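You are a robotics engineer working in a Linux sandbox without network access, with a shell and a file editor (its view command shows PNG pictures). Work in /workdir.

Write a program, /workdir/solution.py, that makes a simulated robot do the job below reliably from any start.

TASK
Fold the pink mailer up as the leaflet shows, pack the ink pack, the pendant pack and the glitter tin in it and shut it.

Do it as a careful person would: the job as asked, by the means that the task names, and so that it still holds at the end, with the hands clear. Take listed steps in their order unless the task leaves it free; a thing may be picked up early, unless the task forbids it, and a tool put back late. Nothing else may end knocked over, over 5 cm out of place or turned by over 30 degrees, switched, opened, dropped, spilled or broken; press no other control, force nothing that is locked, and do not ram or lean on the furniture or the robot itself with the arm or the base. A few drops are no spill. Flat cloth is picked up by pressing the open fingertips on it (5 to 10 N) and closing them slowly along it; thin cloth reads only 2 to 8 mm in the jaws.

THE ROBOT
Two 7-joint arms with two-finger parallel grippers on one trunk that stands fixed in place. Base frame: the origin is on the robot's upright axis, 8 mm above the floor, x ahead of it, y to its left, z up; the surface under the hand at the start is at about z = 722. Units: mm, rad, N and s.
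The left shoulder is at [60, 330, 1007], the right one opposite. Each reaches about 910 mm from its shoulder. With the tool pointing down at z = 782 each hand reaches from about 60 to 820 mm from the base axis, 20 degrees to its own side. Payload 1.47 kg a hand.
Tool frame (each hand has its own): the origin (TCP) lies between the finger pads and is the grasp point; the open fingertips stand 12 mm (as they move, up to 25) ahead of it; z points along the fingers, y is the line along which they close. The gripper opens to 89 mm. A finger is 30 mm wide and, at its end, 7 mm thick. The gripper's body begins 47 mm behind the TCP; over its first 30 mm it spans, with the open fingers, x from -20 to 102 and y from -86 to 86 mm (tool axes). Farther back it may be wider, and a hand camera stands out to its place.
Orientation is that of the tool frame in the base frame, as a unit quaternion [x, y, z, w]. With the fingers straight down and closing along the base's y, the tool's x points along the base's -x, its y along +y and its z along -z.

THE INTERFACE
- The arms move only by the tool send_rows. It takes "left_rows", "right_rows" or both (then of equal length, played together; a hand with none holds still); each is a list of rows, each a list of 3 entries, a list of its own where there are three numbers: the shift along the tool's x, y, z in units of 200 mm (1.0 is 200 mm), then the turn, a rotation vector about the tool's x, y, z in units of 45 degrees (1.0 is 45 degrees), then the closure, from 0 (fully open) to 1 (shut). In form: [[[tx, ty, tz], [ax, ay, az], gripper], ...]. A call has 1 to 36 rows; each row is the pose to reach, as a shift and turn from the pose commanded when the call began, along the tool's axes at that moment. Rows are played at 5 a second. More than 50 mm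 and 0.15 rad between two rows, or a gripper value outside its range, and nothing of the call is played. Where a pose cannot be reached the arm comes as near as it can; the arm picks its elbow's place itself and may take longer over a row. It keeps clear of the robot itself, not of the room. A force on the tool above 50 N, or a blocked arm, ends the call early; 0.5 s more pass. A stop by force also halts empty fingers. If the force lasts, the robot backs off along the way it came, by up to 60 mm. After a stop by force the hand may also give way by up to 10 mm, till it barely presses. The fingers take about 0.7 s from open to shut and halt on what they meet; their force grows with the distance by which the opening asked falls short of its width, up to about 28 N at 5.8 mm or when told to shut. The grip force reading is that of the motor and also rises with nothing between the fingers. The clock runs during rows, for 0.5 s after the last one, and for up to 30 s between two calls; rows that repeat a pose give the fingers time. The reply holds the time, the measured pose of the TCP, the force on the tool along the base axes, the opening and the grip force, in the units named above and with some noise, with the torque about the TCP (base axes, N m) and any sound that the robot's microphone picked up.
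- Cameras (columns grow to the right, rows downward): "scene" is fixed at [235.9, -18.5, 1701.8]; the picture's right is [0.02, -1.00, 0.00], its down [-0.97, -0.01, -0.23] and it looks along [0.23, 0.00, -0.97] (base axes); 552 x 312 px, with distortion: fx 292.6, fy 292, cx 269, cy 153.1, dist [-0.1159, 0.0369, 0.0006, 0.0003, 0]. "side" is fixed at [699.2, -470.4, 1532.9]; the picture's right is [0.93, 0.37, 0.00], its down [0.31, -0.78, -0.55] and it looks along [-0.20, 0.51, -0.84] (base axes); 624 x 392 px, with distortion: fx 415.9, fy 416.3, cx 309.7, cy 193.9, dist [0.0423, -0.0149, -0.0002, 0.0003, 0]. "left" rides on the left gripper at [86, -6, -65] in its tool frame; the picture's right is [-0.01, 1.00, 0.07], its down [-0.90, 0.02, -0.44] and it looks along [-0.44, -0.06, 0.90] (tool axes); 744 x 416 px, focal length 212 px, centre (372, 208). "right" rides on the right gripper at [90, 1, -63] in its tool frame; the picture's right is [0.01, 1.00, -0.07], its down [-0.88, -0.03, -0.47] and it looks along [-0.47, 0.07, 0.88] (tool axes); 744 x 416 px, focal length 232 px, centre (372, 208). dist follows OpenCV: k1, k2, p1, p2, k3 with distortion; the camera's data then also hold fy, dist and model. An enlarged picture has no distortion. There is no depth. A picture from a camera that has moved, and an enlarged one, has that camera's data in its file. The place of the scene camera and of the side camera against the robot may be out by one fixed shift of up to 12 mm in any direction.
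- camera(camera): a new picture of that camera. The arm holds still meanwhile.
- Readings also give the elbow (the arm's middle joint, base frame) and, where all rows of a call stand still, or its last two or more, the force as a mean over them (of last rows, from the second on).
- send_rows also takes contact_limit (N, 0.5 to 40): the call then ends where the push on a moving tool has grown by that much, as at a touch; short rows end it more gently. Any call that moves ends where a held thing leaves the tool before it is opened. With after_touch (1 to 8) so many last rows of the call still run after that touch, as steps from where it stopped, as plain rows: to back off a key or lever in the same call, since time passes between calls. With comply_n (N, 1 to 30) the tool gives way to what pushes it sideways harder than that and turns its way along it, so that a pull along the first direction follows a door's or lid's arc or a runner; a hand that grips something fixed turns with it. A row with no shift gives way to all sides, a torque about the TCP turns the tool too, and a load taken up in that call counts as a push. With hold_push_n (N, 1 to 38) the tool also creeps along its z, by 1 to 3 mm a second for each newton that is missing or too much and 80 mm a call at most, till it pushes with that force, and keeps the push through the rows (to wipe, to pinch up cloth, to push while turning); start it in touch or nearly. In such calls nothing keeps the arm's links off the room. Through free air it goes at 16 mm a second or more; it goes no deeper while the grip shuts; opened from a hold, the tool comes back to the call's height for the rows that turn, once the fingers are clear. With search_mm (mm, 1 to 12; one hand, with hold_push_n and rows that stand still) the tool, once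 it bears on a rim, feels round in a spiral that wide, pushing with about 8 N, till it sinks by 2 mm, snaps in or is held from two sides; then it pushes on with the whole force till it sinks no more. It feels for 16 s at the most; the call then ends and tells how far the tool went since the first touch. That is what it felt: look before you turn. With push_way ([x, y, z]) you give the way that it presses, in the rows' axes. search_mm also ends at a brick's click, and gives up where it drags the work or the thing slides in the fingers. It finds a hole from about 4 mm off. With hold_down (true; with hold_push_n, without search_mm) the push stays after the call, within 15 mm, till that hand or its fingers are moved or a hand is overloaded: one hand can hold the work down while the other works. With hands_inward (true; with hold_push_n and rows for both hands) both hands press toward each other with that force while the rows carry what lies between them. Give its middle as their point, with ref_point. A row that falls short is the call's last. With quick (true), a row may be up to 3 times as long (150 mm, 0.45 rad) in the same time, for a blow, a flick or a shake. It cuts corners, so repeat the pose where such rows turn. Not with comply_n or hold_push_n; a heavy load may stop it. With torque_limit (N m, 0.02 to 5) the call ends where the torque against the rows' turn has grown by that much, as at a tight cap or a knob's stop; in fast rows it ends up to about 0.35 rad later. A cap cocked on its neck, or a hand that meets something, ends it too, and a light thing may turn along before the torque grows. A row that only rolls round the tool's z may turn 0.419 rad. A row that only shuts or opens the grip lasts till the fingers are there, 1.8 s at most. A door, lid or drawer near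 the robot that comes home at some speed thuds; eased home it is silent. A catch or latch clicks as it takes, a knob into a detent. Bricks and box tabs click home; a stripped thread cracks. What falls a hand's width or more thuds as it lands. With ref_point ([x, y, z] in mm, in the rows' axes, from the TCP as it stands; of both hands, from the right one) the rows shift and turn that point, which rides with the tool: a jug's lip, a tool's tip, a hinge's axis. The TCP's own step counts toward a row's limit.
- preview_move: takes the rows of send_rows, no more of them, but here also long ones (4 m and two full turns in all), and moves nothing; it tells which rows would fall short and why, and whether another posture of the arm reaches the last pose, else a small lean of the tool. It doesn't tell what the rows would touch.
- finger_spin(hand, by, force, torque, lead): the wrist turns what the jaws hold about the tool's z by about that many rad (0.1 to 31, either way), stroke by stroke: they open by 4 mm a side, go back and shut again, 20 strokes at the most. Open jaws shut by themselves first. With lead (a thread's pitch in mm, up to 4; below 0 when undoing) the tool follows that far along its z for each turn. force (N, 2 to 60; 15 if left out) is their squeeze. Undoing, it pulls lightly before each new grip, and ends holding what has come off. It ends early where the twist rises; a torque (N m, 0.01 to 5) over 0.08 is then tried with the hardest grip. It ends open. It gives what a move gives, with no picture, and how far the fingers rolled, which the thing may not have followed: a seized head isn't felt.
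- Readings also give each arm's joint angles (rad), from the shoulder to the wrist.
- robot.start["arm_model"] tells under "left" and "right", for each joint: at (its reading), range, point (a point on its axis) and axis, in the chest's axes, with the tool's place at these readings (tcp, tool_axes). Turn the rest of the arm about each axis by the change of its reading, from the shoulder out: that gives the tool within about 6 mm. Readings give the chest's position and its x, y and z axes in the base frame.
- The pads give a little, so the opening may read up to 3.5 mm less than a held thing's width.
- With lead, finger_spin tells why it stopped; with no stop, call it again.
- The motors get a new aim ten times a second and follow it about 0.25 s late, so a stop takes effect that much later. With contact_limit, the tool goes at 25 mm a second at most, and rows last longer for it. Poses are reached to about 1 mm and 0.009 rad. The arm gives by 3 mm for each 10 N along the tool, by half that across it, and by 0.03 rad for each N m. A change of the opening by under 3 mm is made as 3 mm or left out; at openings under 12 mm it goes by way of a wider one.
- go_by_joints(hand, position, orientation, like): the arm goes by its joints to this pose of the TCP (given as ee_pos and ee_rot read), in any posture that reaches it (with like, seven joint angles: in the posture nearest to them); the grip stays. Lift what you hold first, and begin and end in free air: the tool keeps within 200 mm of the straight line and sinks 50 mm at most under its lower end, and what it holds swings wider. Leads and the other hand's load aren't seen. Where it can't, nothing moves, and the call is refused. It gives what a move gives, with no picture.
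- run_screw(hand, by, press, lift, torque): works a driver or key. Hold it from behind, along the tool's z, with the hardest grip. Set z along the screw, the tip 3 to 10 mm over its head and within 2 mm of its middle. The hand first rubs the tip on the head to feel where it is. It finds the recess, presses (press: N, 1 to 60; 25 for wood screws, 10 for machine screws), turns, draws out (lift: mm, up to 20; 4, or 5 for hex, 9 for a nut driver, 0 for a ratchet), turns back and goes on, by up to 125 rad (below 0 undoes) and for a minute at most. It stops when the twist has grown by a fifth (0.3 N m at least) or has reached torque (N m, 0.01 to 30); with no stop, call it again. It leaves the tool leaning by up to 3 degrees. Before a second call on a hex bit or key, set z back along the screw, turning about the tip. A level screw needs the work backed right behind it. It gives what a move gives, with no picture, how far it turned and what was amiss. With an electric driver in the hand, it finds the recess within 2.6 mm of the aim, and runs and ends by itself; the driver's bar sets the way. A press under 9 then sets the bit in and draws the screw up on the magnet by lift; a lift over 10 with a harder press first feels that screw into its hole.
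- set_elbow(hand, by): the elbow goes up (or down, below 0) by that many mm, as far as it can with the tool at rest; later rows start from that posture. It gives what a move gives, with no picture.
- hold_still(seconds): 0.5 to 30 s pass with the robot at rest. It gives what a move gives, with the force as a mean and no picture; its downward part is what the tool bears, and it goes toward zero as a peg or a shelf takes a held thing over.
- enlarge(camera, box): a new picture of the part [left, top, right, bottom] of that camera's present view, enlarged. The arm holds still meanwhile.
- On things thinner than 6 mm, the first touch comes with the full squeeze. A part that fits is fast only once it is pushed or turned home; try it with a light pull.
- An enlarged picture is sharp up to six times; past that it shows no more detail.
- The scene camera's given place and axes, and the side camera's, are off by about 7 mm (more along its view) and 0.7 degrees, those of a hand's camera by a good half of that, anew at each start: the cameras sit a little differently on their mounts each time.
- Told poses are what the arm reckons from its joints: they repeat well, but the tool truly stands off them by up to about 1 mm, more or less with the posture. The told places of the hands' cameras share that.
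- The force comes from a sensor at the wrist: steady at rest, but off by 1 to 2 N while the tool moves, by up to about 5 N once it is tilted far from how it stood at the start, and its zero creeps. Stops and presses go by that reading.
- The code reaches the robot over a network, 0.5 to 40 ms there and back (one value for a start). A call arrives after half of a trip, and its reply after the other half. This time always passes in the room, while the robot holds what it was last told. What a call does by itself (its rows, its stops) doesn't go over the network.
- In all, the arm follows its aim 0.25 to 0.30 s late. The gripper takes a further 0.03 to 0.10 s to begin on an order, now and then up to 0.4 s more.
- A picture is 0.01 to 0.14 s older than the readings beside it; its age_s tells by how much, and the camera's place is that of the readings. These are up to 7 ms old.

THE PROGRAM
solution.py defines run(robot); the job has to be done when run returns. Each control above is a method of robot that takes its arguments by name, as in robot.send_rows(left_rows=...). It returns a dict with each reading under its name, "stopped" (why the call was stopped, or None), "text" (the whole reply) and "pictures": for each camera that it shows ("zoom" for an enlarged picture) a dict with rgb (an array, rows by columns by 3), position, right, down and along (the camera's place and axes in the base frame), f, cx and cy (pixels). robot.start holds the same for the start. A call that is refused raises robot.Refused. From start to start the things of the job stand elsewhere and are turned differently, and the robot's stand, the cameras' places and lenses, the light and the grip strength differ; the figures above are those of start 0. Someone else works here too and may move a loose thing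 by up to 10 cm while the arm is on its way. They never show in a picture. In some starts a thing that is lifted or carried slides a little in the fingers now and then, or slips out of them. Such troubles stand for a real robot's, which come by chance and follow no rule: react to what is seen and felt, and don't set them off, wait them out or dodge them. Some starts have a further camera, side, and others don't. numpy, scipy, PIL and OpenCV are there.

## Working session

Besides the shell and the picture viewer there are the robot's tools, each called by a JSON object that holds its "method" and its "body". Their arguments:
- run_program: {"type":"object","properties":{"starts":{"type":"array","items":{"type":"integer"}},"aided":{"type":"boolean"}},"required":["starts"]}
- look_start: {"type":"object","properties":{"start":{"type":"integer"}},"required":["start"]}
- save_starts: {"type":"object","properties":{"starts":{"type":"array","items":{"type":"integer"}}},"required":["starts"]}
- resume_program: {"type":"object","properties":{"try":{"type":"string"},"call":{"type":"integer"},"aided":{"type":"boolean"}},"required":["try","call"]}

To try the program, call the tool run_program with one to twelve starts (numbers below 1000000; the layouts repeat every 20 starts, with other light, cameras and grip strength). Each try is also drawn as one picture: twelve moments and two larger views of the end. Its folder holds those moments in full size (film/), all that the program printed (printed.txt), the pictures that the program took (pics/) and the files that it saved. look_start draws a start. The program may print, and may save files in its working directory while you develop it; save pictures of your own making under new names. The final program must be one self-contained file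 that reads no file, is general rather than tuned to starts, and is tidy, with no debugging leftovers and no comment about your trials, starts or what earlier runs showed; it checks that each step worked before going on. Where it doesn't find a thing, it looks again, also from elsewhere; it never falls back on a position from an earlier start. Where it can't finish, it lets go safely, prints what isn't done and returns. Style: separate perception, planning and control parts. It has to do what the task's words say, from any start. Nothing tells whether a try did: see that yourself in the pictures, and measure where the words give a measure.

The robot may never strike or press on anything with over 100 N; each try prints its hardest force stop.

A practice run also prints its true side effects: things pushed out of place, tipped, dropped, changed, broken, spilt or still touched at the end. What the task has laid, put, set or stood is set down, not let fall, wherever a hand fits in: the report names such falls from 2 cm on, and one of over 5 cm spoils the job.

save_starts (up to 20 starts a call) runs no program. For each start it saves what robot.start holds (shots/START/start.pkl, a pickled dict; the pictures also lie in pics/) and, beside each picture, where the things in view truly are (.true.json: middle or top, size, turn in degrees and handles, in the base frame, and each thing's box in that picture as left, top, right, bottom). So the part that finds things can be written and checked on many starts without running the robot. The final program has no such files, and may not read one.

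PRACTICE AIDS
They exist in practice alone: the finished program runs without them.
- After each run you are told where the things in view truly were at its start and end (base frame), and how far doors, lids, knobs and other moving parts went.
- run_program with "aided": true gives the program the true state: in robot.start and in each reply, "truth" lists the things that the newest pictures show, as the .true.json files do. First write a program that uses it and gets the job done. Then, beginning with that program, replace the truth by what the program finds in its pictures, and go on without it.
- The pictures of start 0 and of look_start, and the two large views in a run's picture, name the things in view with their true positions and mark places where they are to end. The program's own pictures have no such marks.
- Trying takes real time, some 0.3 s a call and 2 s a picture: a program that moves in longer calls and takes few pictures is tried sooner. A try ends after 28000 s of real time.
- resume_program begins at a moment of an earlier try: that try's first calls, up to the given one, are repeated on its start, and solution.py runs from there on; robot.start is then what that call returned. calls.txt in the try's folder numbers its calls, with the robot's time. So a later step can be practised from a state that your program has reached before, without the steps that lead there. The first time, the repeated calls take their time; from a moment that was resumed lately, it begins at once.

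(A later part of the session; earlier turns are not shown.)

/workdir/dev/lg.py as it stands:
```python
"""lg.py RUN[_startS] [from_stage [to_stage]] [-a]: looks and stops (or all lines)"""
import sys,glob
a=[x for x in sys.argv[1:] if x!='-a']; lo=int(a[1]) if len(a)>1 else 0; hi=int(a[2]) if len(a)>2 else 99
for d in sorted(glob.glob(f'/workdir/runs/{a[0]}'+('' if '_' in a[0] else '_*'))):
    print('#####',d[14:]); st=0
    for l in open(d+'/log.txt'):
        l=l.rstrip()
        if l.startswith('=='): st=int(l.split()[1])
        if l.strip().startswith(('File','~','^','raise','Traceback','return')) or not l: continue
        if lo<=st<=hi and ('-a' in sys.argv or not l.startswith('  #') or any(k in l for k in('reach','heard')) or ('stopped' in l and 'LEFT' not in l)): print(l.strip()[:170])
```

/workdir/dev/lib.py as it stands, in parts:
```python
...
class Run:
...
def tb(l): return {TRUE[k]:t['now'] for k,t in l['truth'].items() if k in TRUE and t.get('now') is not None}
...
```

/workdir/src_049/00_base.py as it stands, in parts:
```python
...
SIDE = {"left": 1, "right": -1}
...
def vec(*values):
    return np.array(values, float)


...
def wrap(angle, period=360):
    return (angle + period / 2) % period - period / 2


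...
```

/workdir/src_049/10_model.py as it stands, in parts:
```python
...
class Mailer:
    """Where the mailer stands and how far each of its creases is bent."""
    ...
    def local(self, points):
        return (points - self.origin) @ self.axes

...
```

{"method": "run_program", "body": {"starts": [58,60,61,62,63,64,65,66], "aided": true}}

```text
start 58: the program ran to its end; ended at 598 s after 439 calls; force stops 0; side effects: none; picture: runs/051_start58/film.png
truly, at the start (base frame, mm): pink mailer middle [420.0, 79.0, 729.0], turned -124.0 degrees; ink pack middle [449.0, -224.0, 736.0], turned 21.0 degrees; pink mailer inside top [424.0, 77.0, 730.0], turned -124.0 degrees; pendant pack middle [739.0, 175.0, 735.0], turned -66.0 degrees; glitter tin middle [655.0, 209.0, 736.0], turned 89.0 degrees; pink mailer right lid wing middle [522.0, -146.0, 729.0], turned to 0.0 degrees (shut 90.0, open 0.0); pink mailer tuck flap middle [676.0, -97.0, 729.0], turned to -0.0 degrees (shut 90.0, open 0.0); pink mailer lid middle [593.0, -40.0, 729.0], turned to -0.0 degrees (shut 90.0, open 0.0); pink mailer right back ear middle [426.0, -98.0, 729.0], turned to 0.0 degrees (shut 90.0, open 0.0); pink mailer back wall middle [507.0, 19.0, 729.0], turned to -0.0 degrees (shut 90.0, open 0.0); mailer leaflet middle [847.0, -114.0, 860.0], turned -89.0 degrees; pink mailer left front ear middle [415.0, 255.0, 729.0], turned to -0.0 degrees (shut 90.0, open 0.0); pink mailer left outer wall middle [504.0, 200.0, 729.0], turned to 0.0 degrees (shut 90.0, open 0.0); pink mailer front wall middle [333.0, 138.0, 729.0], turned to 0.0 degrees (shut 90.0, open 0.0); pink mailer left wall top middle [525.0, 231.0, 729.0], turned to 0.0 degrees (shut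 90.0, open 0.0); pink mailer right outer wall middle [337.0, -43.0, 729.0], turned to 0.0 degrees (shut 90.0, open 0.0)
truly, at the end (base frame, mm): pink mailer middle [449.0, 62.0, 729.0], turned -94.0 degrees; ink pack middle [440.0, 25.0, 739.0], turned -4.0 degrees; pink mailer inside top [453.0, 62.0, 730.0], turned -94.0 degrees; pendant pack middle [480.0, 93.0, 738.0], turned -4.0 degrees; glitter tin middle [423.0, 100.0, 739.0], turned 145.0 degrees; pink mailer right wall top middle [442.0, -48.0, 797.0], turned to 87.9 degrees (shut 90.0, open 0.0); pink mailer left wall top middle [457.0, 172.0, 797.0], turned to 91.8 degrees (shut 90.0, open 0.0); pink mailer right outer wall middle [442.0, -51.0, 763.0], turned to 89.6 degrees (shut 90.0, open 0.0); pink mailer right inner wall middle [442.0, -44.0, 764.0], turned to 91.5 degrees (shut 90.0, open 0.0); pink mailer left outer wall middle [457.0, 175.0, 763.0], turned to 89.6 degrees (shut 90.0, open 0.0); pink mailer right lid wing middle [442.0, -36.0, 769.0], turned to 98.6 degrees (shut 90.0, open 0.0); pink mailer right front ear middle [403.0, -45.0, 762.0], turned to 89.6 degrees (shut 90.0, open 0.0); pink mailer right back ear middle [480.0, -51.0, 761.0], turned to 89.6 degrees (shut 90.0, open 0.0); pink mailer left front ear middle [417.0, 174.0, 762.0], turned to 89.6 degrees (shut 90.0, open 0.0); pink mailer left inner wall middle [456.0, 168.0, 763.0], turned to 87.6 degrees (shut 90.0, open 0.0); pink mailer left lid wing middle [455.0, 161.0, 769.0], turned to 96.6 degrees (shut 90.0, open 0.0)
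truly, parts that move: pink mailer right lid wing turns from 90 (shut) to 0 (open) degrees: 0 at the start, 0 to 166.3 on the way, 98.6 at the end; pink mailer tuck flap turns from 90 (shut) to 0 (open) degrees: -0 at the start, -0 to 127.9 on the way, 88.9 at the end; pink mailer lid turns from 90 (shut) to 0 (open) degrees: -0 at the start, -1.7 to 90.8 on the way, 90.8 at the end; pink mailer right back ear turns from 90 (shut) to 0 (open) degrees: 0 at the start, -10.6 to 164.9 on the way, 89.6 at the end; pink mailer back wall turns from 90 (shut) to 0 (open) degrees: -0 at the start, -0 to 143.1 on the way, 91.1 at the end; pink mailer left front ear turns from 90 (shut) to 0 (open) degrees: -0 at the start, -6.7 to 170.8 on the way, 89.6 at the end; pink mailer left outer wall turns from 90 (shut) to 0 (open) degrees: 0 at the start, -0.1 to 90.5 on the way, 89.6 at the end; pink mailer front wall turns from 90 (shut) to 0 (open) degrees: 0 at the start, 0 to 138.8 on the way, 89.2 at the end
The mailer is folded, packed and shut.

start 60: the program ran to its end; ended at 566 s after 446 calls; force stops 0; side effects: none; picture: runs/051_start60/film.png
truly, at the start (base frame, mm): pink mailer middle [375.0, 10.0, 723.0], turned -101.0 degrees; ink pack middle [628.0, -260.0, 730.0], turned 4.0 degrees; pink mailer inside top [379.0, 9.0, 725.0], turned -101.0 degrees; pendant pack middle [686.0, 146.0, 730.0], turned -130.0 degrees; glitter tin middle [639.0, 240.0, 730.0], turned 141.0 degrees; pink mailer right back ear middle [451.0, -150.0, 723.0], turned to 0.0 degrees (shut 90.0, open 0.0); pink mailer right outer wall middle [348.0, -135.0, 723.0], turned to 0.0 degrees (shut 90.0, open 0.0); pink mailer left inner wall middle [415.0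, 227.0, 723.0], turned to 0.0 degrees (shut 90.0, open 0.0); pink mailer left wall top middle [408.0, 191.0, 723.0], turned to 0.0 degrees (shut 90.0, open 0.0); pink mailer back wall middle [478.0, -10.0, 723.0], turned to -0.0 degrees (shut 90.0, open 0.0); pink mailer right lid wing middle [559.0, -155.0, 723.0], turned to 0.0 degrees (shut 90.0, open 0.0); pink mailer left outer wall middle [402.0, 155.0, 723.0], turned to 0.0 degrees (shut 90.0, open 0.0); pink mailer right wall top middle [341.0, -172.0, 723.0], turned to 0.0 degrees (shut 90.0, open 0.0); pink mailer right inner wall middle [334.0, -208.0, 723.0], turned to 0.0 degrees (shut 90.0, open 0.0); pink mailer left front ear middle [298.0, 169.0, 723.0], turned to -0.0 degrees (shut 90.0, open 0.0); pink mailer left back ear middle [503.0, 130.0, 723.0], turned to 0.0 degrees (shut 90.0, open 0.0)
truly, at the end (base frame, mm): pink mailer middle [427.0, 4.0, 723.0], turned -94.0 degrees; ink pack middle [417.0, -33.0, 733.0], turned -4.0 degrees; pink mailer inside top [431.0, 4.0, 725.0], turned -94.0 degrees; pendant pack middle [460.0, 35.0, 733.0], turned 177.0 degrees; glitter tin middle [400.0, 41.0, 733.0], turned 153.0 degrees; pink mailer right wall top middle [419.0, -106.0, 791.0], turned to 89.6 degrees (shut 90.0, open 0.0); pink mailer left wall top middle [435.0, 114.0, 791.0], turned to 90.9 degrees (shut 90.0, open 0.0); pink mailer right outer wall middle [419.0, -109.0, 757.0], turned to 89.6 degrees (shut 90.0, open 0.0); pink mailer right inner wall middle [420.0, -102.0, 758.0], turned to 89.8 degrees (shut 90.0, open 0.0); pink mailer right lid wing middle [420.0, -93.0, 763.0], turned to 100.0 degrees (shut 90.0, open 0.0); pink mailer right back ear middle [458.0, -108.0,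 755.0], turned to 89.6 degrees (shut 90.0, open 0.0); pink mailer right front ear middle [380.0, -103.0, 756.0], turned to 89.6 degrees (shut 90.0, open 0.0); pink mailer left outer wall middle [435.0, 117.0, 757.0], turned to 89.6 degrees (shut 90.0, open 0.0); pink mailer left front ear middle [395.0, 117.0, 756.0], turned to 89.6 degrees (shut 90.0, open 0.0); pink mailer left inner wall middle [434.0, 110.0, 758.0], turned to 88.5 degrees (shut 90.0, open 0.0); pink mailer left lid wing middle [433.0, 102.0, 763.0], turned to 98.3 degrees (shut 90.0, open 0.0)
truly, parts that move: pink mailer right back ear turns from 90 (shut) to 0 (open) degrees: 0 at the start, -10.2 to 164.1 on the way, 89.6 at the end; pink mailer right outer wall turns from 90 (shut) to 0 (open) degrees: 0 at the start, 0 to 90.7 on the way, 89.6 at the end; pink mailer left inner wall turns from 90 (shut) to 0 (open) degrees: 0 at the start, 0 to 108.4 on the way, 88.5 at the end; pink mailer left wall top turns from 90 (shut) to 0 (open) degrees: 0 at the start, -0.2 to 91.9 on the way, 90.9 at the end; pink mailer back wall turns from 90 (shut) to 0 (open) degrees: -0 at the start, -0 to 142.9 on the way, 91.1 at the end; pink mailer right lid wing turns from 90 (shut) to 0 (open) degrees: 0 at the start, 0 to 168.3 on the way, 100 at the end; pink mailer left outer wall turns from 90 (shut) to 0 (open) degrees: 0 at the start, 0 to 90.4 on the way, 89.6 at the end; pink mailer right wall top turns from 90 (shut) to 0 (open) degrees: 0 at the start, 0 to 91.7 on the way, 89.6 at the end
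The mailer is folded, packed and shut.

start 61: the program ran to its end; ended at 543 s after 415 calls; force stops 0; side effects: none; picture: runs/051_start61/film.png
truly, at the start (base frame, mm): pink mailer middle [401.0, -6.0, 729.0], turned -96.0 degrees; ink pack middle [584.0, -274.0, 737.0], turned 99.0 degrees; pink mailer inside top [405.0, -6.0, 731.0], turned -96.0 degrees; pendant pack middle [732.0, 191.0, 736.0], turned 12.0 degrees; glitter tin middle [573.0, 238.0, 736.0], turned -98.0 degrees; pink mailer left wall top middle [420.0, 178.0, 729.0], turned to 0.0 degrees (shut 90.0, open 0.0); pink mailer left inner wall middle [424.0, 214.0, 729.0], turned to 0.0 degrees (shut 90.0, open 0.0); pink mailer left outer wall middle [417.0, 141.0, 729.0], turned to 0.0 degrees (shut 90.0, open 0.0); pink mailer left back ear middle [520.0, 124.0, 729.0], turned to 0.0 degrees (shut 90.0, open 0.0); pink mailer left front ear middle [312.0, 147.0, 729.0], turned to -0.0 degrees (shut 90.0, open 0.0); pink mailer right back ear middle [489.0, -159.0, 729.0], turned to 0.0 degrees (shut 90.0, open 0.0); pink mailer right lid wing middle [597.0, -156.0, 729.0], turned to 0.0 degrees (shut 90.0, open 0.0); pink mailer left lid wing middle [624.0, 98.0, 729.0], turned to 0.0 degrees (shut 90.0, open 0.0); pink mailer back wall middle [506.0, -17.0, 729.0], turned to -0.0 degrees (shut 90.0, open 0.0); pink mailer right inner wall middle [377.0, -226.0, 729.0], turned to 0.0 degrees (shut 90.0, open 0.0); pink mailer right wall top middle [381.0, -190.0, 729.0], turned to 0.0 degrees (shut 90.0, open 0.0)
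truly, at the end (base frame, mm): pink mailer middle [439.0, -14.0, 729.0], turned -94.0 degrees; ink pack middle [431.0, -53.0, 740.0], turned 176.0 degrees; pink mailer inside top [443.0, -14.0, 731.0], turned -94.0 degrees; pendant pack middle [472.0, 16.0, 739.0], turned 86.0 degrees; glitter tin middle [410.0, 24.0, 739.0], turned -41.0 degrees; pink mailer right wall top middle [431.0, -124.0, 798.0], turned to 89.7 degrees (shut 90.0, open 0.0); pink mailer left wall top middle [447.0, 96.0, 797.0], turned to 92.5 degrees (shut 90.0, open 0.0); pink mailer right outer wall middle [431.0, -127.0, 764.0], turned to 89.6 degrees (shut 90.0, open 0.0); pink mailer right inner wall middle [431.0, -120.0, 764.0], turned to 89.7 degrees (shut 90.0, open 0.0); pink mailer right lid wing middle [431.0, -112.0, 770.0], turned to 98.4 degrees (shut 90.0, open 0.0); pink mailer right front ear middle [391.0, -121.0, 763.0], turned to 89.6 degrees (shut 90.0, open 0.0); pink mailer right back ear middle [469.0, -127.0, 762.0], turned to 89.6 degrees (shut 90.0, open 0.0); pink mailer left outer wall middle [448.0, 99.0, 764.0], turned to 89.6 degrees (shut 90.0, open 0.0); pink mailer left front ear middle [408.0, 99.0, 763.0], turned to 89.6 degrees (shut 90.0, open 0.0); pink mailer left inner wall middle [447.0, 92.0, 764.0], turned to 86.9 degrees (shut 90.0, open 0.0); pink mailer left lid wing middle [446.0, 84.0, 770.0], turned to 99.4 degrees (shut 90.0, open 0.0)
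truly, parts that move: pink mailer left wall top turns from 90 (shut) to 0 (open) degrees: 0 at the start, -0.2 to 95.2 on the way, 92.5 at the end; pink mailer left inner wall turns from 90 (shut) to 0 (open) degrees: 0 at the start, 0 to 108.9 on the way, 86.9 at the end; pink mailer left outer wall turns from 90 (shut) to 0 (open) degrees: 0 at the start, 0 to 90.4 on the way, 89.6 at the end; pink mailer left back ear turns from 90 (shut) to 0 (open) degrees: 0 at the start, -9.3 to 167.7 on the way, 89.6 at the end; pink mailer left front ear turns from 90 (shut) to 0 (open) degrees: -0 at the start, -13.8 to 171.1 on the way, 89.6 at the end; pink mailer right back ear turns from 90 (shut) to 0 (open) degrees: 0 at the start, -9.3 to 163.4 on the way, 89.6 at the end; pink mailer right lid wing turns from 90 (shut) to 0 (open) degrees: 0 at the start, 0 to 166 on the way, 98.4 at the end; pink mailer left lid wing turns from 90 (shut) to 0 (open) degrees: 0 at the start, -13.8 to 171.2 on the way, 99.4 at the end
The mailer is folded, packed and shut.

start 62: the program ran to its end; ended at 540 s after 413 calls; force stops 0; side effects: none; picture: runs/051_start62/film.png
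truly, at the start (base frame, mm): pink mailer middle [429.0, -29.0, 737.0], turned -86.0 degrees; ink pack middle [585.0, -261.0, 744.0], turned 98.0 degrees; pink mailer inside top [433.0, -29.0, 739.0], turned -86.0 degrees; pendant pack middle [714.0, 229.0, 745.0], turned 152.0 degrees; glitter tin middle [590.0, 226.0, 744.0], turned -133.0 degrees; pink mailer right outer wall middle [440.0, -176.0, 737.0], turned to 0.0 degrees (shut 90.0, open 0.0); pink mailer left inner wall middle [413.0, 192.0, 737.0], turned to 0.0 degrees (shut 90.0, open 0.0); pink mailer right wall top middle [443.0, -213.0, 737.0], turned to 0.0 degrees (shut 90.0, open 0.0); pink mailer left wall top middle [415.0, 155.0, 737.0], turned to 0.0 degrees (shut 90.0, open 0.0); pink mailer right inner wall middle [446.0, -250.0, 737.0], turned to 0.0 degrees (shut 90.0, open 0.0); pink mailer right front ear middle [336.0, -179.0, 737.0], turned to -0.0 degrees (shut 90.0, open 0.0); pink mailer right back ear middle [544.0, -163.0, 737.0], turned to 0.0 degrees (shut 90.0, open 0.0); pink mailer left outer wall middle [418.0, 118.0, 737.0], turned to 0.0 degrees (shut 90.0, open 0.0); pink mailer left front ear middle [315.0, 105.0, 737.0], turned to -0.0 degrees (shut 90.0, open 0.0); pink mailer front wall middle [324.0, -37.0, 737.0], turned to 0.0 degrees (shut 90.0, open 0.0); pink mailer left back ear middle [522.0, 121.0, 737.0], turned to 0.0 degrees (shut 90.0, open 0.0)
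truly, at the end (base frame, mm): pink mailer middle [463.0, -23.0, 737.0], turned -86.0 degrees; ink pack middle [460.0, -59.0, 747.0], turned 4.0 degrees; pink mailer inside top [467.0, -22.0, 739.0], turned -86.0 degrees; pendant pack middle [491.0, 15.0, 748.0], turned -176.0 degrees; glitter tin middle [432.0, 13.0, 747.0], turned -84.0 degrees; pink mailer left wall top middle [456.0, 87.0, 806.0], turned to 88.0 degrees (shut 90.0, open 0.0); pink mailer right wall top middle [470.0, -133.0, 805.0], turned to 91.6 degrees (shut 90.0, open 0.0); pink mailer left outer wall middle [456.0, 91.0, 772.0], turned to 89.6 degrees (shut 90.0, open 0.0); pink mailer left inner wall middle [456.0, 84.0, 772.0], turned to 91.4 degrees (shut 90.0, open 0.0); pink mailer right outer wall middle [470.0, -136.0, 772.0], turned to 89.6 degrees (shut 90.0, open 0.0); pink mailer left lid wing middle [456.0, 75.0, 778.0], turned to 99.2 degrees (shut 90.0, open 0.0); pink mailer left front ear middle [417.0, 85.0, 771.0], turned to 89.6 degrees (shut 90.0, open 0.0); pink mailer left back ear middle [494.0, 90.0, 770.0], turned to 89.6 degrees (shut 90.0, open 0.0); pink mailer right front ear middle [430.0, -135.0, 771.0], turned to 89.6 degrees (shut 90.0, open 0.0); pink mailer right inner wall middle [469.0, -129.0, 772.0], turned to 87.8 degrees (shut 90.0, open 0.0); pink mailer right lid wing middle [468.0, -120.0, 778.0], turned to 99.3 degrees (shut 90.0, open 0.0)
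truly, parts that move: pink mailer right outer wall turns from 90 (shut) to 0 (open) degrees: 0 at the start, 0 to 90.4 on the way, 89.6 at the end; pink mailer left inner wall turns from 90 (shut) to 0 (open) degrees: 0 at the start, 0 to 108.1 on the way, 91.4 at the end; pink mailer right wall top turns from 90 (shut) to 0 (open) degrees: 0 at the start, -0.2 to 91.8 on the way, 91.6 at the end; pink mailer left wall top turns from 90 (shut) to 0 (open) degrees: 0 at the start, 0 to 89.6 on the way, 88 at the end; pink mailer right inner wall turns from 90 (shut) to 0 (open) degrees: 0 at the start, 0 to 107.5 on the way, 87.8 at the end; pink mailer right front ear turns from 90 (shut) to 0 (open) degrees: -0 at the start, -11.9 to 169.5 on the way, 89.6 at the end; pink mailer right back ear turns from 90 (shut) to 0 (open) degrees: 0 at the start, -9.6 to 165.4 on the way, 89.6 at the end; pink mailer left outer wall turns from 90 (shut) to 0 (open) degrees: 0 at the start, 0 to 90.4 on the way, 89.6 at the end
The mailer is folded, packed and shut.

start 63: the program ran to its end; ended at 557 s after 420 calls; force stops 0; side effects: none; picture: runs/051_start63/film.png
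truly, at the start (base frame, mm): pink mailer middle [425.0, 29.0, 731.0], turned -85.0 degrees; ink pack middle [694.0, -254.0, 738.0], turned 84.0 degrees; pink mailer inside top [429.0, 29.0, 733.0], turned -85.0 degrees; pendant pack middle [714.0, 266.0, 738.0], turned 150.0 degrees; glitter tin middle [537.0, 246.0, 738.0], turned -78.0 degrees; pink mailer right outer wall middle [438.0, -118.0, 731.0], turned to 0.0 degrees (shut 90.0, open 0.0); pink mailer right wall top middle [442.0, -155.0, 731.0], turned to 0.0 degrees (shut 90.0, open 0.0); pink mailer right inner wall middle [445.0, -192.0, 731.0], turned to 0.0 degrees (shut 90.0, open 0.0); pink mailer right back ear middle [542.0, -103.0, 731.0], turned to 0.0 degrees (shut 90.0, open 0.0); pink mailer right front ear middle [334.0, -123.0, 731.0], turned to -0.0 degrees (shut 90.0, open 0.0); pink mailer left inner wall middle [404.0, 250.0, 731.0], turned to 0.0 degrees (shut 90.0, open 0.0); pink mailer left wall top middle [407.0, 213.0, 731.0], turned to 0.0 degrees (shut 90.0, open 0.0); pink mailer left outer wall middle [411.0, 176.0, 731.0], turned to 0.0 degrees (shut 90.0, open 0.0); pink mailer left back ear middle [515.0, 181.0, 731.0], turned to 0.0 degrees (shut 90.0, open 0.0); pink mailer back wall middle [530.0, 39.0, 731.0], turned to -0.0 degrees (shut 90.0, open 0.0); pink mailer front wall middle [320.0, 19.0, 731.0], turned to 0.0 degrees (shut 90.0, open 0.0)
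truly, at the end (base frame, mm): pink mailer middle [455.0, 42.0, 731.0], turned -86.0 degrees; ink pack middle [452.0, 5.0, 741.0], turned -175.0 degrees; pink mailer inside top [459.0, 42.0, 733.0], turned -86.0 degrees; pendant pack middle [482.0, 79.0, 741.0], turned -176.0 degrees; glitter tin middle [423.0, 77.0, 741.0], turned -13.0 degrees; pink mailer left wall top middle [447.0, 152.0, 799.0], turned to 92.3 degrees (shut 90.0, open 0.0); pink mailer right wall top middle [464.0, -68.0, 799.0], turned to 91.8 degrees (shut 90.0, open 0.0); pink mailer left outer wall middle [447.0, 155.0, 765.0], turned to 89.6 degrees (shut 90.0, open 0.0); pink mailer left inner wall middle [447.0, 148.0, 765.0], turned to 87.1 degrees (shut 90.0, open 0.0); pink mailer left lid wing middle [447.0, 140.0, 771.0], turned to 98.2 degrees (shut 90.0, open 0.0); pink mailer left back ear middle [485.0, 155.0, 763.0], turned to 89.6 degrees (shut 90.0, open 0.0); pink mailer left front ear middle [408.0, 149.0, 764.0], turned to 89.6 degrees (shut 90.0, open 0.0); pink mailer right outer wall middle [464.0, -71.0, 765.0], turned to 89.6 degrees (shut 90.0, open 0.0); pink mailer right front ear middle [425.0, -71.0, 764.0], turned to 89.6 degrees (shut 90.0, open 0.0); pink mailer right inner wall middle [464.0, -64.0, 765.0], turned to 87.6 degrees (shut 90.0, open 0.0); pink mailer right lid wing middle [462.0, -56.0, 771.0], turned to 98.4 degrees (shut 90.0, open 0.0)
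truly, parts that move: pink mailer right outer wall turns from 90 (shut) to 0 (open) degrees: 0 at the start, 0 to 90.4 on the way, 89.6 at the end; pink mailer right wall top turns from 90 (shut) to 0 (open) degrees: 0 at the start, -0.2 to 93.7 on the way, 91.8 at the end; pink mailer right inner wall turns from 90 (shut) to 0 (open) degrees: 0 at the start, 0 to 107.8 on the way, 87.6 at the end; pink mailer right back ear turns from 90 (shut) to 0 (open) degrees: 0 at the start, -9.5 to 166.4 on the way, 89.6 at the end; pink mailer right front ear turns from 90 (shut) to 0 (open) degrees: -0 at the start, -12.9 to 169.4 on the way, 89.6 at the end; pink mailer left inner wall turns from 90 (shut) to 0 (open) degrees: 0 at the start, 0 to 105.3 on the way, 87.1 at the end; pink mailer left wall top turns from 90 (shut) to 0 (open) degrees: 0 at the start, 0 to 94.8 on the way, 92.3 at the end; pink mailer left outer wall turns from 90 (shut) to 0 (open) degrees: 0 at the start, 0 to 90.4 on the way, 89.6 at the end
The mailer is folded, packed and shut.

start 64: the program ran to its end; ended at 581 s after 447 calls; force stops 0; side effects: none; picture: runs/051_start64/film.png
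truly, at the start (base frame, mm): pink mailer middle [388.0, 39.0, 727.0], turned -99.0 degrees; ink pack middle [688.0, -196.0, 735.0], turned -159.0 degrees; pink mailer inside top [392.0, 39.0, 729.0], turned -99.0 degrees; pendant pack middle [757.0, 174.0, 734.0], turned -101.0 degrees; glitter tin middle [656.0, 224.0, 734.0], turned -130.0 degrees; pink mailer right back ear middle [468.0, -118.0, 727.0], turned to 0.0 degrees (shut 90.0, open 0.0); pink mailer right wall top middle [359.0, -143.0, 727.0], turned to 0.0 degrees (shut 90.0, open 0.0); pink mailer right outer wall middle [365.0, -106.0, 727.0], turned to 0.0 degrees (shut 90.0, open 0.0); pink mailer right inner wall middle [353.0, -179.0, 727.0], turned to 0.0 degrees (shut 90.0, open 0.0); pink mailer left wall top middle [418.0, 222.0, 727.0], turned to 0.0 degrees (shut 90.0, open 0.0); pink mailer left inner wall middle [424.0, 258.0, 727.0], turned to 0.0 degrees (shut 90.0, open 0.0); pink mailer right lid wing middle [576.0, -121.0, 727.0], turned to 0.0 degrees (shut 90.0, open 0.0); pink mailer left outer wall middle [412.0, 185.0, 727.0], turned to 0.0 degrees (shut 90.0, open 0.0); pink mailer left front ear middle [309.0, 197.0, 727.0], turned to -0.0 degrees (shut 90.0, open 0.0); pink mailer back wall middle [493.0, 22.0, 727.0], turned to -0.0 degrees (shut 90.0, open 0.0); pink mailer right front ear middle [263.0, -84.0, 727.0], turned to -0.0 degrees (shut 90.0, open 0.0)
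truly, at the end (base frame, mm): pink mailer middle [438.0, 29.0, 727.0], turned -93.0 degrees; ink pack middle [431.0, -9.0, 738.0], turned 177.0 degrees; pink mailer inside top [442.0, 29.0, 729.0], turned -93.0 degrees; pendant pack middle [469.0, 59.0, 737.0], turned -93.0 degrees; glitter tin middle [408.0, 66.0, 737.0], turned -163.0 degrees; pink mailer right wall top middle [432.0, -81.0, 796.0], turned to 86.8 degrees (shut 90.0, open 0.0); pink mailer left wall top middle [443.0, 139.0, 796.0], turned to 90.1 degrees (shut 90.0, open 0.0); pink mailer right outer wall middle [432.0, -84.0, 762.0], turned to 89.6 degrees (shut 90.0, open 0.0); pink mailer right front ear middle [393.0, -79.0, 761.0], turned to 89.6 degrees (shut 90.0, open 0.0); pink mailer right inner wall middle [432.0, -77.0, 762.0], turned to 92.6 degrees (shut 90.0, open 0.0); pink mailer right lid wing middle [432.0, -68.0, 768.0], turned to 99.9 degrees (shut 90.0, open 0.0); pink mailer right back ear middle [470.0, -83.0, 760.0], turned to 89.6 degrees (shut 90.0, open 0.0); pink mailer left outer wall middle [444.0, 143.0, 762.0], turned to 89.6 degrees (shut 90.0, open 0.0); pink mailer left lid wing middle [442.0, 128.0, 768.0], turned to 97.2 degrees (shut 90.0, open 0.0); pink mailer left front ear middle [404.0, 141.0, 761.0], turned to 89.6 degrees (shut 90.0, open 0.0); pink mailer left inner wall middle [443.0, 135.0, 762.0], turned to 89.2 degrees (shut 90.0, open 0.0)
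truly, parts that move: pink mailer right back ear turns from 90 (shut) to 0 (open) degrees: 0 at the start, -11.9 to 164.2 on the way, 89.6 at the end; pink mailer right wall top turns from 90 (shut) to 0 (open) degrees: 0 at the start, 0 to 88.8 on the way, 86.8 at the end; pink mailer right outer wall turns from 90 (shut) to 0 (open) degrees: 0 at the start, 0 to 90.4 on the way, 89.6 at the end; pink mailer right inner wall turns from 90 (shut) to 0 (open) degrees: 0 at the start, 0 to 109.5 on the way, 92.6 at the end; pink mailer left wall top turns from 90 (shut) to 0 (open) degrees: 0 at the start, -0.2 to 91.1 on the way, 90.1 at the end; pink mailer left inner wall turns from 90 (shut) to 0 (open) degrees: 0 at the start, 0 to 109.5 on the way, 89.2 at the end; pink mailer right lid wing turns from 90 (shut) to 0 (open) degrees: 0 at the start, 0 to 167.9 on the way, 99.9 at the end; pink mailer left outer wall turns from 90 (shut) to 0 (open) degrees: 0 at the start, 0 to 90.4 on the way, 89.6 at the end
Stopped while shutting the lid: right hand out of reach, approached as far as the arm can: row 1 (row 1: joint 6, 7 at its end (1 is at the shoulder); short by 8.0 mm and 0.07 rad).
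Not done: shutting the lid

start 65: the program ran to its end; ended at 559 s after 428 calls; force stops 0; side effects: none; picture: runs/051_start65/film.png
truly, at the start (base frame, mm): pink mailer middle [405.0, -71.0, 737.0], turned -91.0 degrees; ink pack middle [552.0, -334.0, 744.0], turned -53.0 degrees; pink mailer inside top [409.0, -71.0, 738.0], turned -91.0 degrees; pendant pack middle [633.0, 235.0, 744.0], turned 128.0 degrees; glitter tin middle [505.0, 194.0, 744.0], turned -177.0 degrees; pink mailer left wall top middle [406.0, 114.0, 737.0], turned to 0.0 degrees (shut 90.0, open 0.0); pink mailer left inner wall middle [407.0, 151.0, 737.0], turned to 0.0 degrees (shut 90.0, open 0.0); pink mailer left outer wall middle [406.0, 77.0, 737.0], turned to 0.0 degrees (shut 90.0, open 0.0); pink mailer left back ear middle [510.0, 71.0, 737.0], turned to 0.0 degrees (shut 90.0, open 0.0); pink mailer right outer wall middle [403.0, -218.0, 737.0], turned to 0.0 degrees (shut 90.0, open 0.0); pink mailer right wall top middle [403.0, -255.0, 737.0], turned to 0.0 degrees (shut 90.0, open 0.0); pink mailer right inner wall middle [403.0, -292.0, 737.0], turned to 0.0 degrees (shut 90.0, open 0.0); pink mailer left front ear middle [302.0, 73.0, 737.0], turned to -0.0 degrees (shut 90.0, open 0.0); pink mailer right back ear middle [508.0, -214.0, 737.0], turned to 0.0 degrees (shut 90.0, open 0.0); pink mailer right front ear middle [299.0, -212.0, 737.0], turned to -0.0 degrees (shut 90.0, open 0.0); pink mailer left lid wing middle [617.0, 55.0, 737.0], turned to 0.0 degrees (shut 90.0, open 0.0)
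truly, at the end (base frame, mm): pink mailer middle [441.0, -68.0, 737.0], turned -85.0 degrees; ink pack middle [436.0, -106.0, 747.0], turned 5.0 degrees; pink mailer inside top [444.0, -68.0, 738.0], turned -85.0 degrees; pendant pack middle [468.0, -28.0, 747.0], turned -174.0 degrees; glitter tin middle [407.0, -34.0, 747.0], turned -142.0 degrees; pink mailer left wall top middle [431.0, 41.0, 805.0], turned to 88.7 degrees (shut 90.0, open 0.0); pink mailer right wall top middle [451.0, -178.0, 805.0], turned to 91.2 degrees (shut 90.0, open 0.0); pink mailer left outer wall middle [430.0, 45.0, 771.0], turned to 89.6 degrees (shut 90.0, open 0.0); pink mailer right outer wall middle [451.0, -181.0, 771.0], turned to 89.6 degrees (shut 90.0, open 0.0); pink mailer left lid wing middle [431.0, 32.0, 777.0], turned to 93.0 degrees (shut 90.0, open 0.0); pink mailer left inner wall middle [431.0, 38.0, 772.0], turned to 90.7 degrees (shut 90.0, open 0.0); pink mailer right front ear middle [411.0, -182.0, 770.0], turned to 89.6 degrees (shut 90.0, open 0.0); pink mailer left front ear middle [391.0, 38.0, 770.0], turned to 89.6 degrees (shut 90.0, open 0.0); pink mailer right inner wall middle [450.0, -174.0, 771.0], turned to 88.2 degrees (shut 90.0, open 0.0); pink mailer right lid wing middle [449.0, -167.0, 777.0], turned to 97.7 degrees (shut 90.0, open 0.0); pink mailer left back ear middle [469.0, 45.0, 769.0], turned to 89.6 degrees (shut 90.0, open 0.0)
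truly, parts that move: pink mailer left wall top turns from 90 (shut) to 0 (open) degrees: 0 at the start, 0 to 90.4 on the way, 88.7 at the end; pink mailer left inner wall turns from 90 (shut) to 0 (open) degrees: 0 at the start, 0 to 106 on the way, 90.7 at the end; pink mailer left outer wall turns from 90 (shut) to 0 (open) degrees: 0 at the start, 0 to 90.4 on the way, 89.6 at the end; pink mailer left back ear turns from 90 (shut) to 0 (open) degrees: 0 at the start, -9.8 to 162.1 on the way, 89.6 at the end; pink mailer right outer wall turns from 90 (shut) to 0 (open) degrees: 0 at the start, 0 to 90.3 on the way, 89.6 at the end; pink mailer right wall top turns from 90 (shut) to 0 (open) degrees: 0 at the start, -0.2 to 98.3 on the way, 91.2 at the end; pink mailer right inner wall turns from 90 (shut) to 0 (open) degrees: 0 at the start, 0 to 107.5 on the way, 88.2 at the end; pink mailer left front ear turns from 90 (shut) to 0 (open) degrees: -0 at the start, -12 to 170.1 on the way, 89.6 at the end
The mailer is folded, packed and shut.

start 66: the program ran to its end; ended at 335 s after 224 calls; force stops 1, the hardest at 51 N; side effects: none; picture: runs/051_start66/film.png
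truly, at the start (base frame, mm): pink mailer middle [397.0, 66.0, 737.0], turned -90.0 degrees; ink pack middle [738.0, -178.0, 745.0], turned 104.0 degrees; pink mailer inside top [401.0, 66.0, 739.0], turned -90.0 degrees; pendant pack middle [557.0, 277.0, 745.0], turned 175.0 degrees; glitter tin middle [688.0, 272.0, 744.0], turned -73.0 degrees; pink mailer left inner wall middle [397.0, 287.0, 737.0], turned to 0.0 degrees (shut 90.0, open 0.0); pink mailer left wall top middle [397.0, 250.0, 737.0], turned to 0.0 degrees (shut 90.0, open 0.0); pink mailer left outer wall middle [397.0, 213.0, 737.0], turned to 0.0 degrees (shut 90.0, open 0.0); pink mailer left back ear middle [502.0, 208.0, 737.0], turned to 0.0 degrees (shut 90.0, open 0.0); pink mailer left front ear middle [293.0, 208.0, 737.0], turned to -0.0 degrees (shut 90.0, open 0.0); pink mailer right outer wall middle [397.0, -82.0, 737.0], turned to 0.0 degrees (shut 90.0, open 0.0); pink mailer right wall top middle [397.0, -119.0, 737.0], turned to 0.0 degrees (shut 90.0, open 0.0); pink mailer right front ear middle [293.0, -77.0, 737.0], turned to -0.0 degrees (shut 90.0, open 0.0); pink mailer right inner wall middle [397.0, -156.0, 737.0], turned to 0.0 degrees (shut 90.0, open 0.0); pink mailer right back ear middle [502.0, -77.0, 737.0], turned to 0.0 degrees (shut 90.0, open 0.0); pink mailer left lid wing middle [609.0, 193.0, 737.0], turned to 0.0 degrees (shut 90.0, open 0.0)
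truly, at the end (base frame, mm): pink mailer middle [414.0, 64.0, 737.0], turned -88.0 degrees; ink pack middle [738.0, -178.0, 745.0], turned 104.0 degrees; pink mailer inside top [418.0, 64.0, 739.0], turned -88.0 degrees; pendant pack middle [557.0, 277.0, 745.0], turned 175.0 degrees; glitter tin middle [688.0, 272.0, 744.0], turned -73.0 degrees; pink mailer left inner wall middle [409.0, 192.0, 819.0], turned to 33.5 degrees (shut 90.0, open 0.0); pink mailer right wall top middle [418.0, -46.0, 806.0], turned to 90.0 degrees (shut 90.0, open 0.0); pink mailer left front ear middle [370.0, 175.0, 771.0], turned to 85.9 degrees (shut 90.0, open 0.0); pink mailer left wall top middle [408.0, 219.0, 794.0], turned to 55.1 degrees (shut 90.0, open 0.0); pink mailer right front ear middle [378.0, -48.0, 771.0], turned to 89.6 degrees (shut 90.0, open 0.0); pink mailer right inner wall middle [418.0, -42.0, 772.0], turned to 89.4 degrees (shut 90.0, open 0.0); pink mailer left outer wall middle [409.0, 199.0, 764.0], turned to 51.0 degrees (shut 90.0, open 0.0); pink mailer right outer wall middle [418.0, -50.0, 772.0], turned to 89.6 degrees (shut 90.0, open 0.0); pink mailer left lid wing middle [486.0, 194.0, 877.0], turned to -0.0 degrees (shut 90.0, open 0.0); pink mailer right lid wing middle [495.0, -61.0, 877.0], turned to 1.3 degrees (shut 90.0, open 0.0); pink mailer left back ear middle [450.0, 177.0, 771.0], turned to 86.2 degrees (shut 90.0, open 0.0)
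truly, parts that move: pink mailer left inner wall turns from 90 (shut) to 0 (open) degrees: 0 at the start, 0 to 65.6 on the way, 33.5 at the end; pink mailer left wall top turns from 90 (shut) to 0 (open) degrees: 0 at the start, -0.2 to 96.6 on the way, 55.1 at the end; pink mailer left outer wall turns from 90 (shut) to 0 (open) degrees: 0 at the start, 0 to 90.4 on the way, 51 at the end; pink mailer left back ear turns from 90 (shut) to 0 (open) degrees: 0 at the start, -9.8 to 165 on the way, 86.2 at the end; pink mailer left front ear turns from 90 (shut) to 0 (open) degrees: -0 at the start, -13.8 to 169.5 on the way, 85.9 at the end; pink mailer right outer wall turns from 90 (shut) to 0 (open) degrees: 0 at the start, 0 to 90.5 on the way, 89.6 at the end; pink mailer right wall top turns from 90 (shut) to 0 (open) degrees: 0 at the start, 0 to 91 on the way, 90 at the end; pink mailer right front ear turns from 90 (shut) to 0 (open) degrees: -0 at the start, -13.8 to 169.7 on the way, 89.6 at the end
Stopped while locking the second side wall: stopped in row 33 (left hand): the force on the tool passed its limit at 51 N (the readings are from after the stop); the commanded pose is now the measured one.
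Not done: locking the second side wall, packing the things, bending the flap and the wings, shutting the lid
```

```bash
cd /workdir; python3 dev/lg.py 051_start66 7 7 -a | cut -c1-170 | head -12; python3 dev/lg.py 051_start64 10 10 -a | cut -c1-170 | head -30; grep -h "LOOK crease_side" runs/051*/log.txt | sed 's/.*BW=[0-9/]*//' | paste -s; tail -32 runs/051_start64/q.txt | awk '{print $1,$2,$10,$11,$12,$13,$14,$15,$16}' | uniq -f2
```

```text
##### 051_start66
== 7 locking the second side wall call 213 t=309.4 first=right
#216 LOOK lock_second_side c0.83 414,65,735 2.1 err 0.3,0.7 0.1 FW=88/88 BW=90/89
#217 start_roll l 10,245,16 F -0,0,0
#218 start_roll l -21,118,113 F 0,1,-0
#219 start_roll l -14,90,82 F -0,2,2 gap 68.4
#220 finish_roll l -20,100,21 e 2.6,-7.5,2.1 F -1,3,4 gap 26.4 stopped in row 33 (left hand): the force on the tool passed its limit at 51 N (the readings are from after 
n go
played = self.play(hands, rows[:self.ROWS], options, elbow_shifts)
try: return _f(self,hands,rows,options,es)
<run_path>.Trouble: stopped in row 33 (left hand): the force on the tool passed its limit at 51 N (the readings are from after the stop); the commanded pose is now the me
#221  l -20,100,21 F -0,-2,-0 gap 38.4  stops so far: 1, the hardest at 51 N
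##### 051_start64
== 10 shutting the lid call 407 t=528.2 first=right
#408 pinch_wing r 54,159,155 F 1,1,0 gap 47.6 oF 0,1,6
#409 pinch_wing r 54,74,156 F 1,2,1 gap 44.9 oF -0,2,7
#410 pinch_wing r 68,73,156 F 0,1,0 gap 10.5 oF 0,2,6
#411 leave_front_wall l -75,42,37 F 1,-0,0 gap 44.1
#412 leave_front_wall l -72,69,108 F 0,0,0 gap 44.1
#415 LOOK leave_front_wall c0.81 442,30,725 0.5 err 1.4,-0.5 -0.5 FW=89/90
#416 shut_lid l -60,199,240 F 0,-0,1
#417 shut_lid r 2,73,123 e -1.3,-0.4,2.5 F 1,2,4 gap 10.9
#420 LOOK shut_lid c0.78 437,30,725 -2.0 err -0.4,-0.5 0.0 L=47/46
#421 shut_lid l -30,-12,133 F 0,0,1
#422 shut_lid l -10,-13,116 e 0.7,-1.4,4.5 F -1,1,5 gap 77.6 stopped in row 12 (right hand): LEFT
#423 shut_lid l -10,-13,113 e 0.5,-1.3,1.8 F -0,-0,7 gap 78.4
#424 shut_lid l -21,-12,82 F -1,0,4 gap 78.0
#424 shut_lid r -10,73,95 F 3,-0,0 gap 12.5 oF -1,0,4
#425 shut_lid r -11,73,94 F 1,1,-2 gap 16.4 oF -1,1,5
#426 shut_lid r -34,150,102 F 2,0,-0 gap 16.0 oF -1,-0,5
#427 shut_lid l -43,-12,64 F 2,0,3
#428 shut_lid l -39,-12,57 e 4.1,0.2,3.7 F 4,3,10
#429 shut_lid l -44,-12,74 e -4.5,-0.3,-4.8 F 0,1,1
#430 shut_lid l -39,-12,126 F -0,-0,0
#432 shut_lid r -20,203,154 e -9.7,-36.9,-35.8 F 1,1,0 gap 16.0 q7=175 el 129,-364,1294  right hand out of reach, approached as far as the arm can: row 6 (row 6: joint 7 
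#432 shut_lid l -19,156,169 e -9.1,-84.3,-21.3 F -0,1,1  right hand out of reach, approached as far as the arm can: row 6 (row 6: joint 7 at its end (1 is at the shoulder
#434 shut_lid r -16,215,165 e -6.3,-24.9,-25.0 F 1,1,0 gap 16.0 q7=175 el 183,-125,1185  right hand out of reach, approached as far as the arm can: row 2 (row 2: joint 7 
#434 shut_lid l -16,184,176 e -5.9,-56.4,-13.9 F 0,0,1  right hand out of reach, approached as far as the arm can: row 2 (row 2: joint 7 at its end (1 is at the shoulder)
#436 shut_lid r -16,215,165 e -6.3,-24.8,-25.1 F 1,1,0 gap 16.0 q7=176 el 187,-117,1171  right hand out of reach, approached as far as the arm can: row 1 (row 1: joint 6,
#436 shut_lid l -16,184,176 e -5.9,-56.3,-13.9 F -0,0,0  right hand out of reach, approached as far as the arm can: row 1 (row 1: joint 6, 7 at its end (1 is at the shoul
#437 shut_lid r -16,215,165 e -6.3,-24.8,-25.1 F 1,0,0 gap 16.0 q7=176 el 187,-116,1171  right hand out of reach, approached as far as the arm can: row 1 (row 1: joint 6,
#437 shut_lid l -16,184,176 e -5.9,-56.3,-13.9 F 0,0,0  right hand out of reach, approached as far as the arm can: row 1 (row 1: joint 6, 7 at its end (1 is at the should
 LOW=43/41	 ROW=43/42	 LOW=44/41	 ROW=40/41	 LOW=43/41	 ROW=42/40	 ROW=42/40	 LOW=46/34 LWT=-1/18	 ROW=45/34 RWT=0/18	 LOW=45/43 ROW=48/33 RWT=-2/18	 LOW=43/39	 ROW=43/42	 ROW=42/38	 LOW=44/34 LWT=1/16	 LOW=46/34 LWT=-0/17	 LOW=44/33 ROW=42/41
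410 pinch_wing -1.166 1.656 1.435 2.253 -0.81 0.574 2.121
411 leave_front_wall -1.166 1.656 1.435 2.253 -0.81 0.572 2.121
416 shut_lid -1.166 1.656 1.435 2.253 -0.81 0.572 2.119
417 shut_lid -1.272 1.63 1.035 2.471 -1.826 -0.049 2.0
421 shut_lid -1.271 1.632 1.037 2.47 -1.826 -0.045 2.0
422 shut_lid -1.269 1.625 1.037 2.47 -1.82 -0.044 2.0
423 shut_lid -1.269 1.625 1.035 2.47 -1.82 -0.044 2.0
424 shut_lid -1.45 1.934 0.878 2.44 -2.325 0.012 1.885
425 shut_lid -1.442 1.925 0.876 2.436 -2.316 0.003 1.881
426 shut_lid -1.489 1.55 0.791 2.517 -2.231 -0.314 1.89
427 shut_lid -1.487 1.552 0.791 2.517 -2.231 -0.314 1.888
429 shut_lid -1.487 1.55 0.791 2.517 -2.231 -0.314 1.888
431 shut_lid -0.908 0.099 0.7 2.517 -2.005 -0.752 3.056
432 shut_lid -0.909 0.101 0.7 2.515 -2.007 -0.752 3.054
433 shut_lid 1.255 0.937 -1.672 2.454 -1.632 -1.597 3.058
434 shut_lid 1.253 0.937 -1.67 2.456 -1.632 -1.597 3.054
435 shut_lid 1.246 0.998 -1.682 2.447 -1.614 -1.649 3.065
436 shut_lid 1.246 0.997 -1.682 2.447 -1.614 -1.649 3.065
438 0.593 0.997 -1.682 2.447 -1.614 -1.649 3.065 
441 0.522 0.846 -1.843 2.409 -1.827 -1.651 3.061 
442 0.522 0.848 -1.841 2.409 -1.827 -1.651 3.061 
443 0.522 0.843 -1.857 2.405 -1.843 -1.662 3.058 
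444 0.522 0.843 -1.857 2.407 -1.843 -1.66 3.058 
445 0.522 0.841 -1.861 2.403 -1.848 -1.663 3.056 
447 0.522 0.827 -1.868 2.403 -1.859 -1.655 3.061 
```

```bash
cd /workdir; cat > /tmp/z.py <<'EOF'
exec(open('/workdir/dev/lib.py').read())
rows=[]
for d in sorted(glob.glob('/workdir/runs/049_*')+glob.glob('/workdir/runs/051_*')):
    try: r=Run(d.split('/')[-1])
    except Exception as e: continue
    T={}; k=0; prev=None
    for l in r.L:
        P=dict(T); T|=tb(l)
        if l['where']=='crease_side':
            h=list(l['expected'])[0].split()[0]; g=lambda T,n:T.get(f'{h} {n}',np.nan); k+=1
            m=Mailer(*l['before']); e=[m.local(vec(*x['truth']['pink mailer']['centre']))[:2]*(1,SIDE[h]) for x in (prev,l)]
            rows.append((g(T,'outer'),f"{d[14:]} {k}{h[0]} FE {g(P,'front ear'):.0f}>{g(T,'front ear'):.0f} BE {g(P,'back ear'):.0f}>{g(T,'back ear'):.0f} BW {P.get('back',0):.0f}>{T.get('back',0):.0f} OW {g(T,'outer'):.0f} WT {g(T,'ledge'):.0f} IW {g(T,'inner'):.0f} true-est {e[0].round(1)} {e[1].round(1)} {wrap(l['truth']['pink mailer']['yaw']+90-m.yaw):.1f}"))
        prev=l
for _,s in sorted(rows): print(s)
EOF
python3 /tmp/z.py
```

```text
051_start62 2l FE 87>87 BE 83>83 BW 58>59 OW 34 WT 18 IW 2 true-est [ 0.8 -0.5] [-0.4 -3.4] 0.3
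051_start66 1l FE 86>86 BE 84>84 BW 58>58 OW 34 WT 17 IW 5 true-est [-0.8 -0.7] [ 0.2 -2.7] 0.2
051_start63 1r FE 86>86 BE 84>84 BW 58>58 OW 34 WT 18 IW 4 true-est [ 0.7 -0.4] [ 0.9 -2.4] -0.5
051_start65 2l FE 86>87 BE 82>82 BW 58>59 OW 34 WT 16 IW 3 true-est [ 0.6 -0.3] [ 0.6 -2.3] -0.1
049_start132 1l FE 88>88 BE 84>84 BW 57>58 OW 34 WT 16 IW 5 true-est [ 0.3 -1.7] [ 0.3 -1.7] -0.1
051_start65 1r FE 86>86 BE 85>85 BW 58>58 OW 38 WT 8 IW 6 true-est [-0.9  0.8] [ 0.1 -1.2] 0.0
049_start54 1l FE 86>86 BE 86>86 BW 56>58 OW 38 WT 9 IW 3 true-est [-0.1  0.3] [ 0.1 -1.7] -0.5
051_start64 1l FE 88>88 BE 89>89 BW 55>56 OW 39 WT 6 IW 5 true-est [-0.9  0.8] [-0.6 -1.1] 0.3
051_start61 2r FE 86>87 BE 84>84 BW 56>57 OW 40 WT 4 IW 3 true-est [-0.7  0.1] [ 1.1 -2.1] 0.7
051_start62 1r FE 86>87 BE 84>84 BW 57>58 OW 40 WT 1 IW 1 true-est [-0.2  1.3] [-0.1 -1.6] -0.2
049_start56 1r FE 86>86 BE 85>85 BW 56>57 OW 40 WT 1 IW 1 true-est [-1.1  0.6] [ 0.9 -1.4] 0.2
051_start60 1l FE 87>87 BE 83>83 BW 57>58 OW 41 WT 1 IW 1 true-est [-2.2 -2.4] [-0.4 -1.1] 0.4
049_start56 2l FE 87>87 BE 86>86 BW 57>58 OW 41 WT 2 IW 3 true-est [ 0.4 -0.4] [ 1.4 -0.4] -0.0
051_start66 2r FE 86>86 BE 87>87 BW 58>59 OW 41 WT 1 IW 1 true-est [-0.1  1.4] [1.9 0.4] -0.3
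051_start61 1l FE 87>87 BE 86>86 BW 56>56 OW 41 WT 1 IW 1 true-est [-0.2 -0.2] [ 0.9 -1.1] -0.2
051_start60 2r FE 87>88 BE 86>86 BW 58>58 OW 41 WT 1 IW 1 true-est [1.5 1.9] [1.3 0.9] -0.1
051_start58 1l FE 87>87 BE 86>86 BW 57>58 OW 41 WT 1 IW 1 true-est [ 1.2 -0.5] [1.  0.4] 0.1
049_start132 2r FE 88>88 BE 83>83 BW 58>58 OW 41 WT 1 IW 1 true-est [1.2 0.8] [ 1.9 -0.4] 0.3
049_start54 2r FE 87>88 BE 83>83 BW 58>58 OW 41 WT 1 IW 1 true-est [ 0.3 -0.1] [ 0.3 -0.1] -0.2
051_start58 2r FE 91>91 BE 88>88 BW 57>58 OW 42 WT 1 IW 1 true-est [0.9 0.2] [ 1.7 -1. ] 0.0
051_start64 2r FE 86>87 BE 83>83 BW 56>57 OW 42 WT 1 IW 1 true-est [-0.5  0.5] [ 1.4 -0.8] -0.2
051_start63 2l FE 91>91 BE 86>86 BW 58>58 OW 43 WT 1 IW 1 true-est [ 1.9 -0.4] [ 0.8 -1.3] 0.1
```

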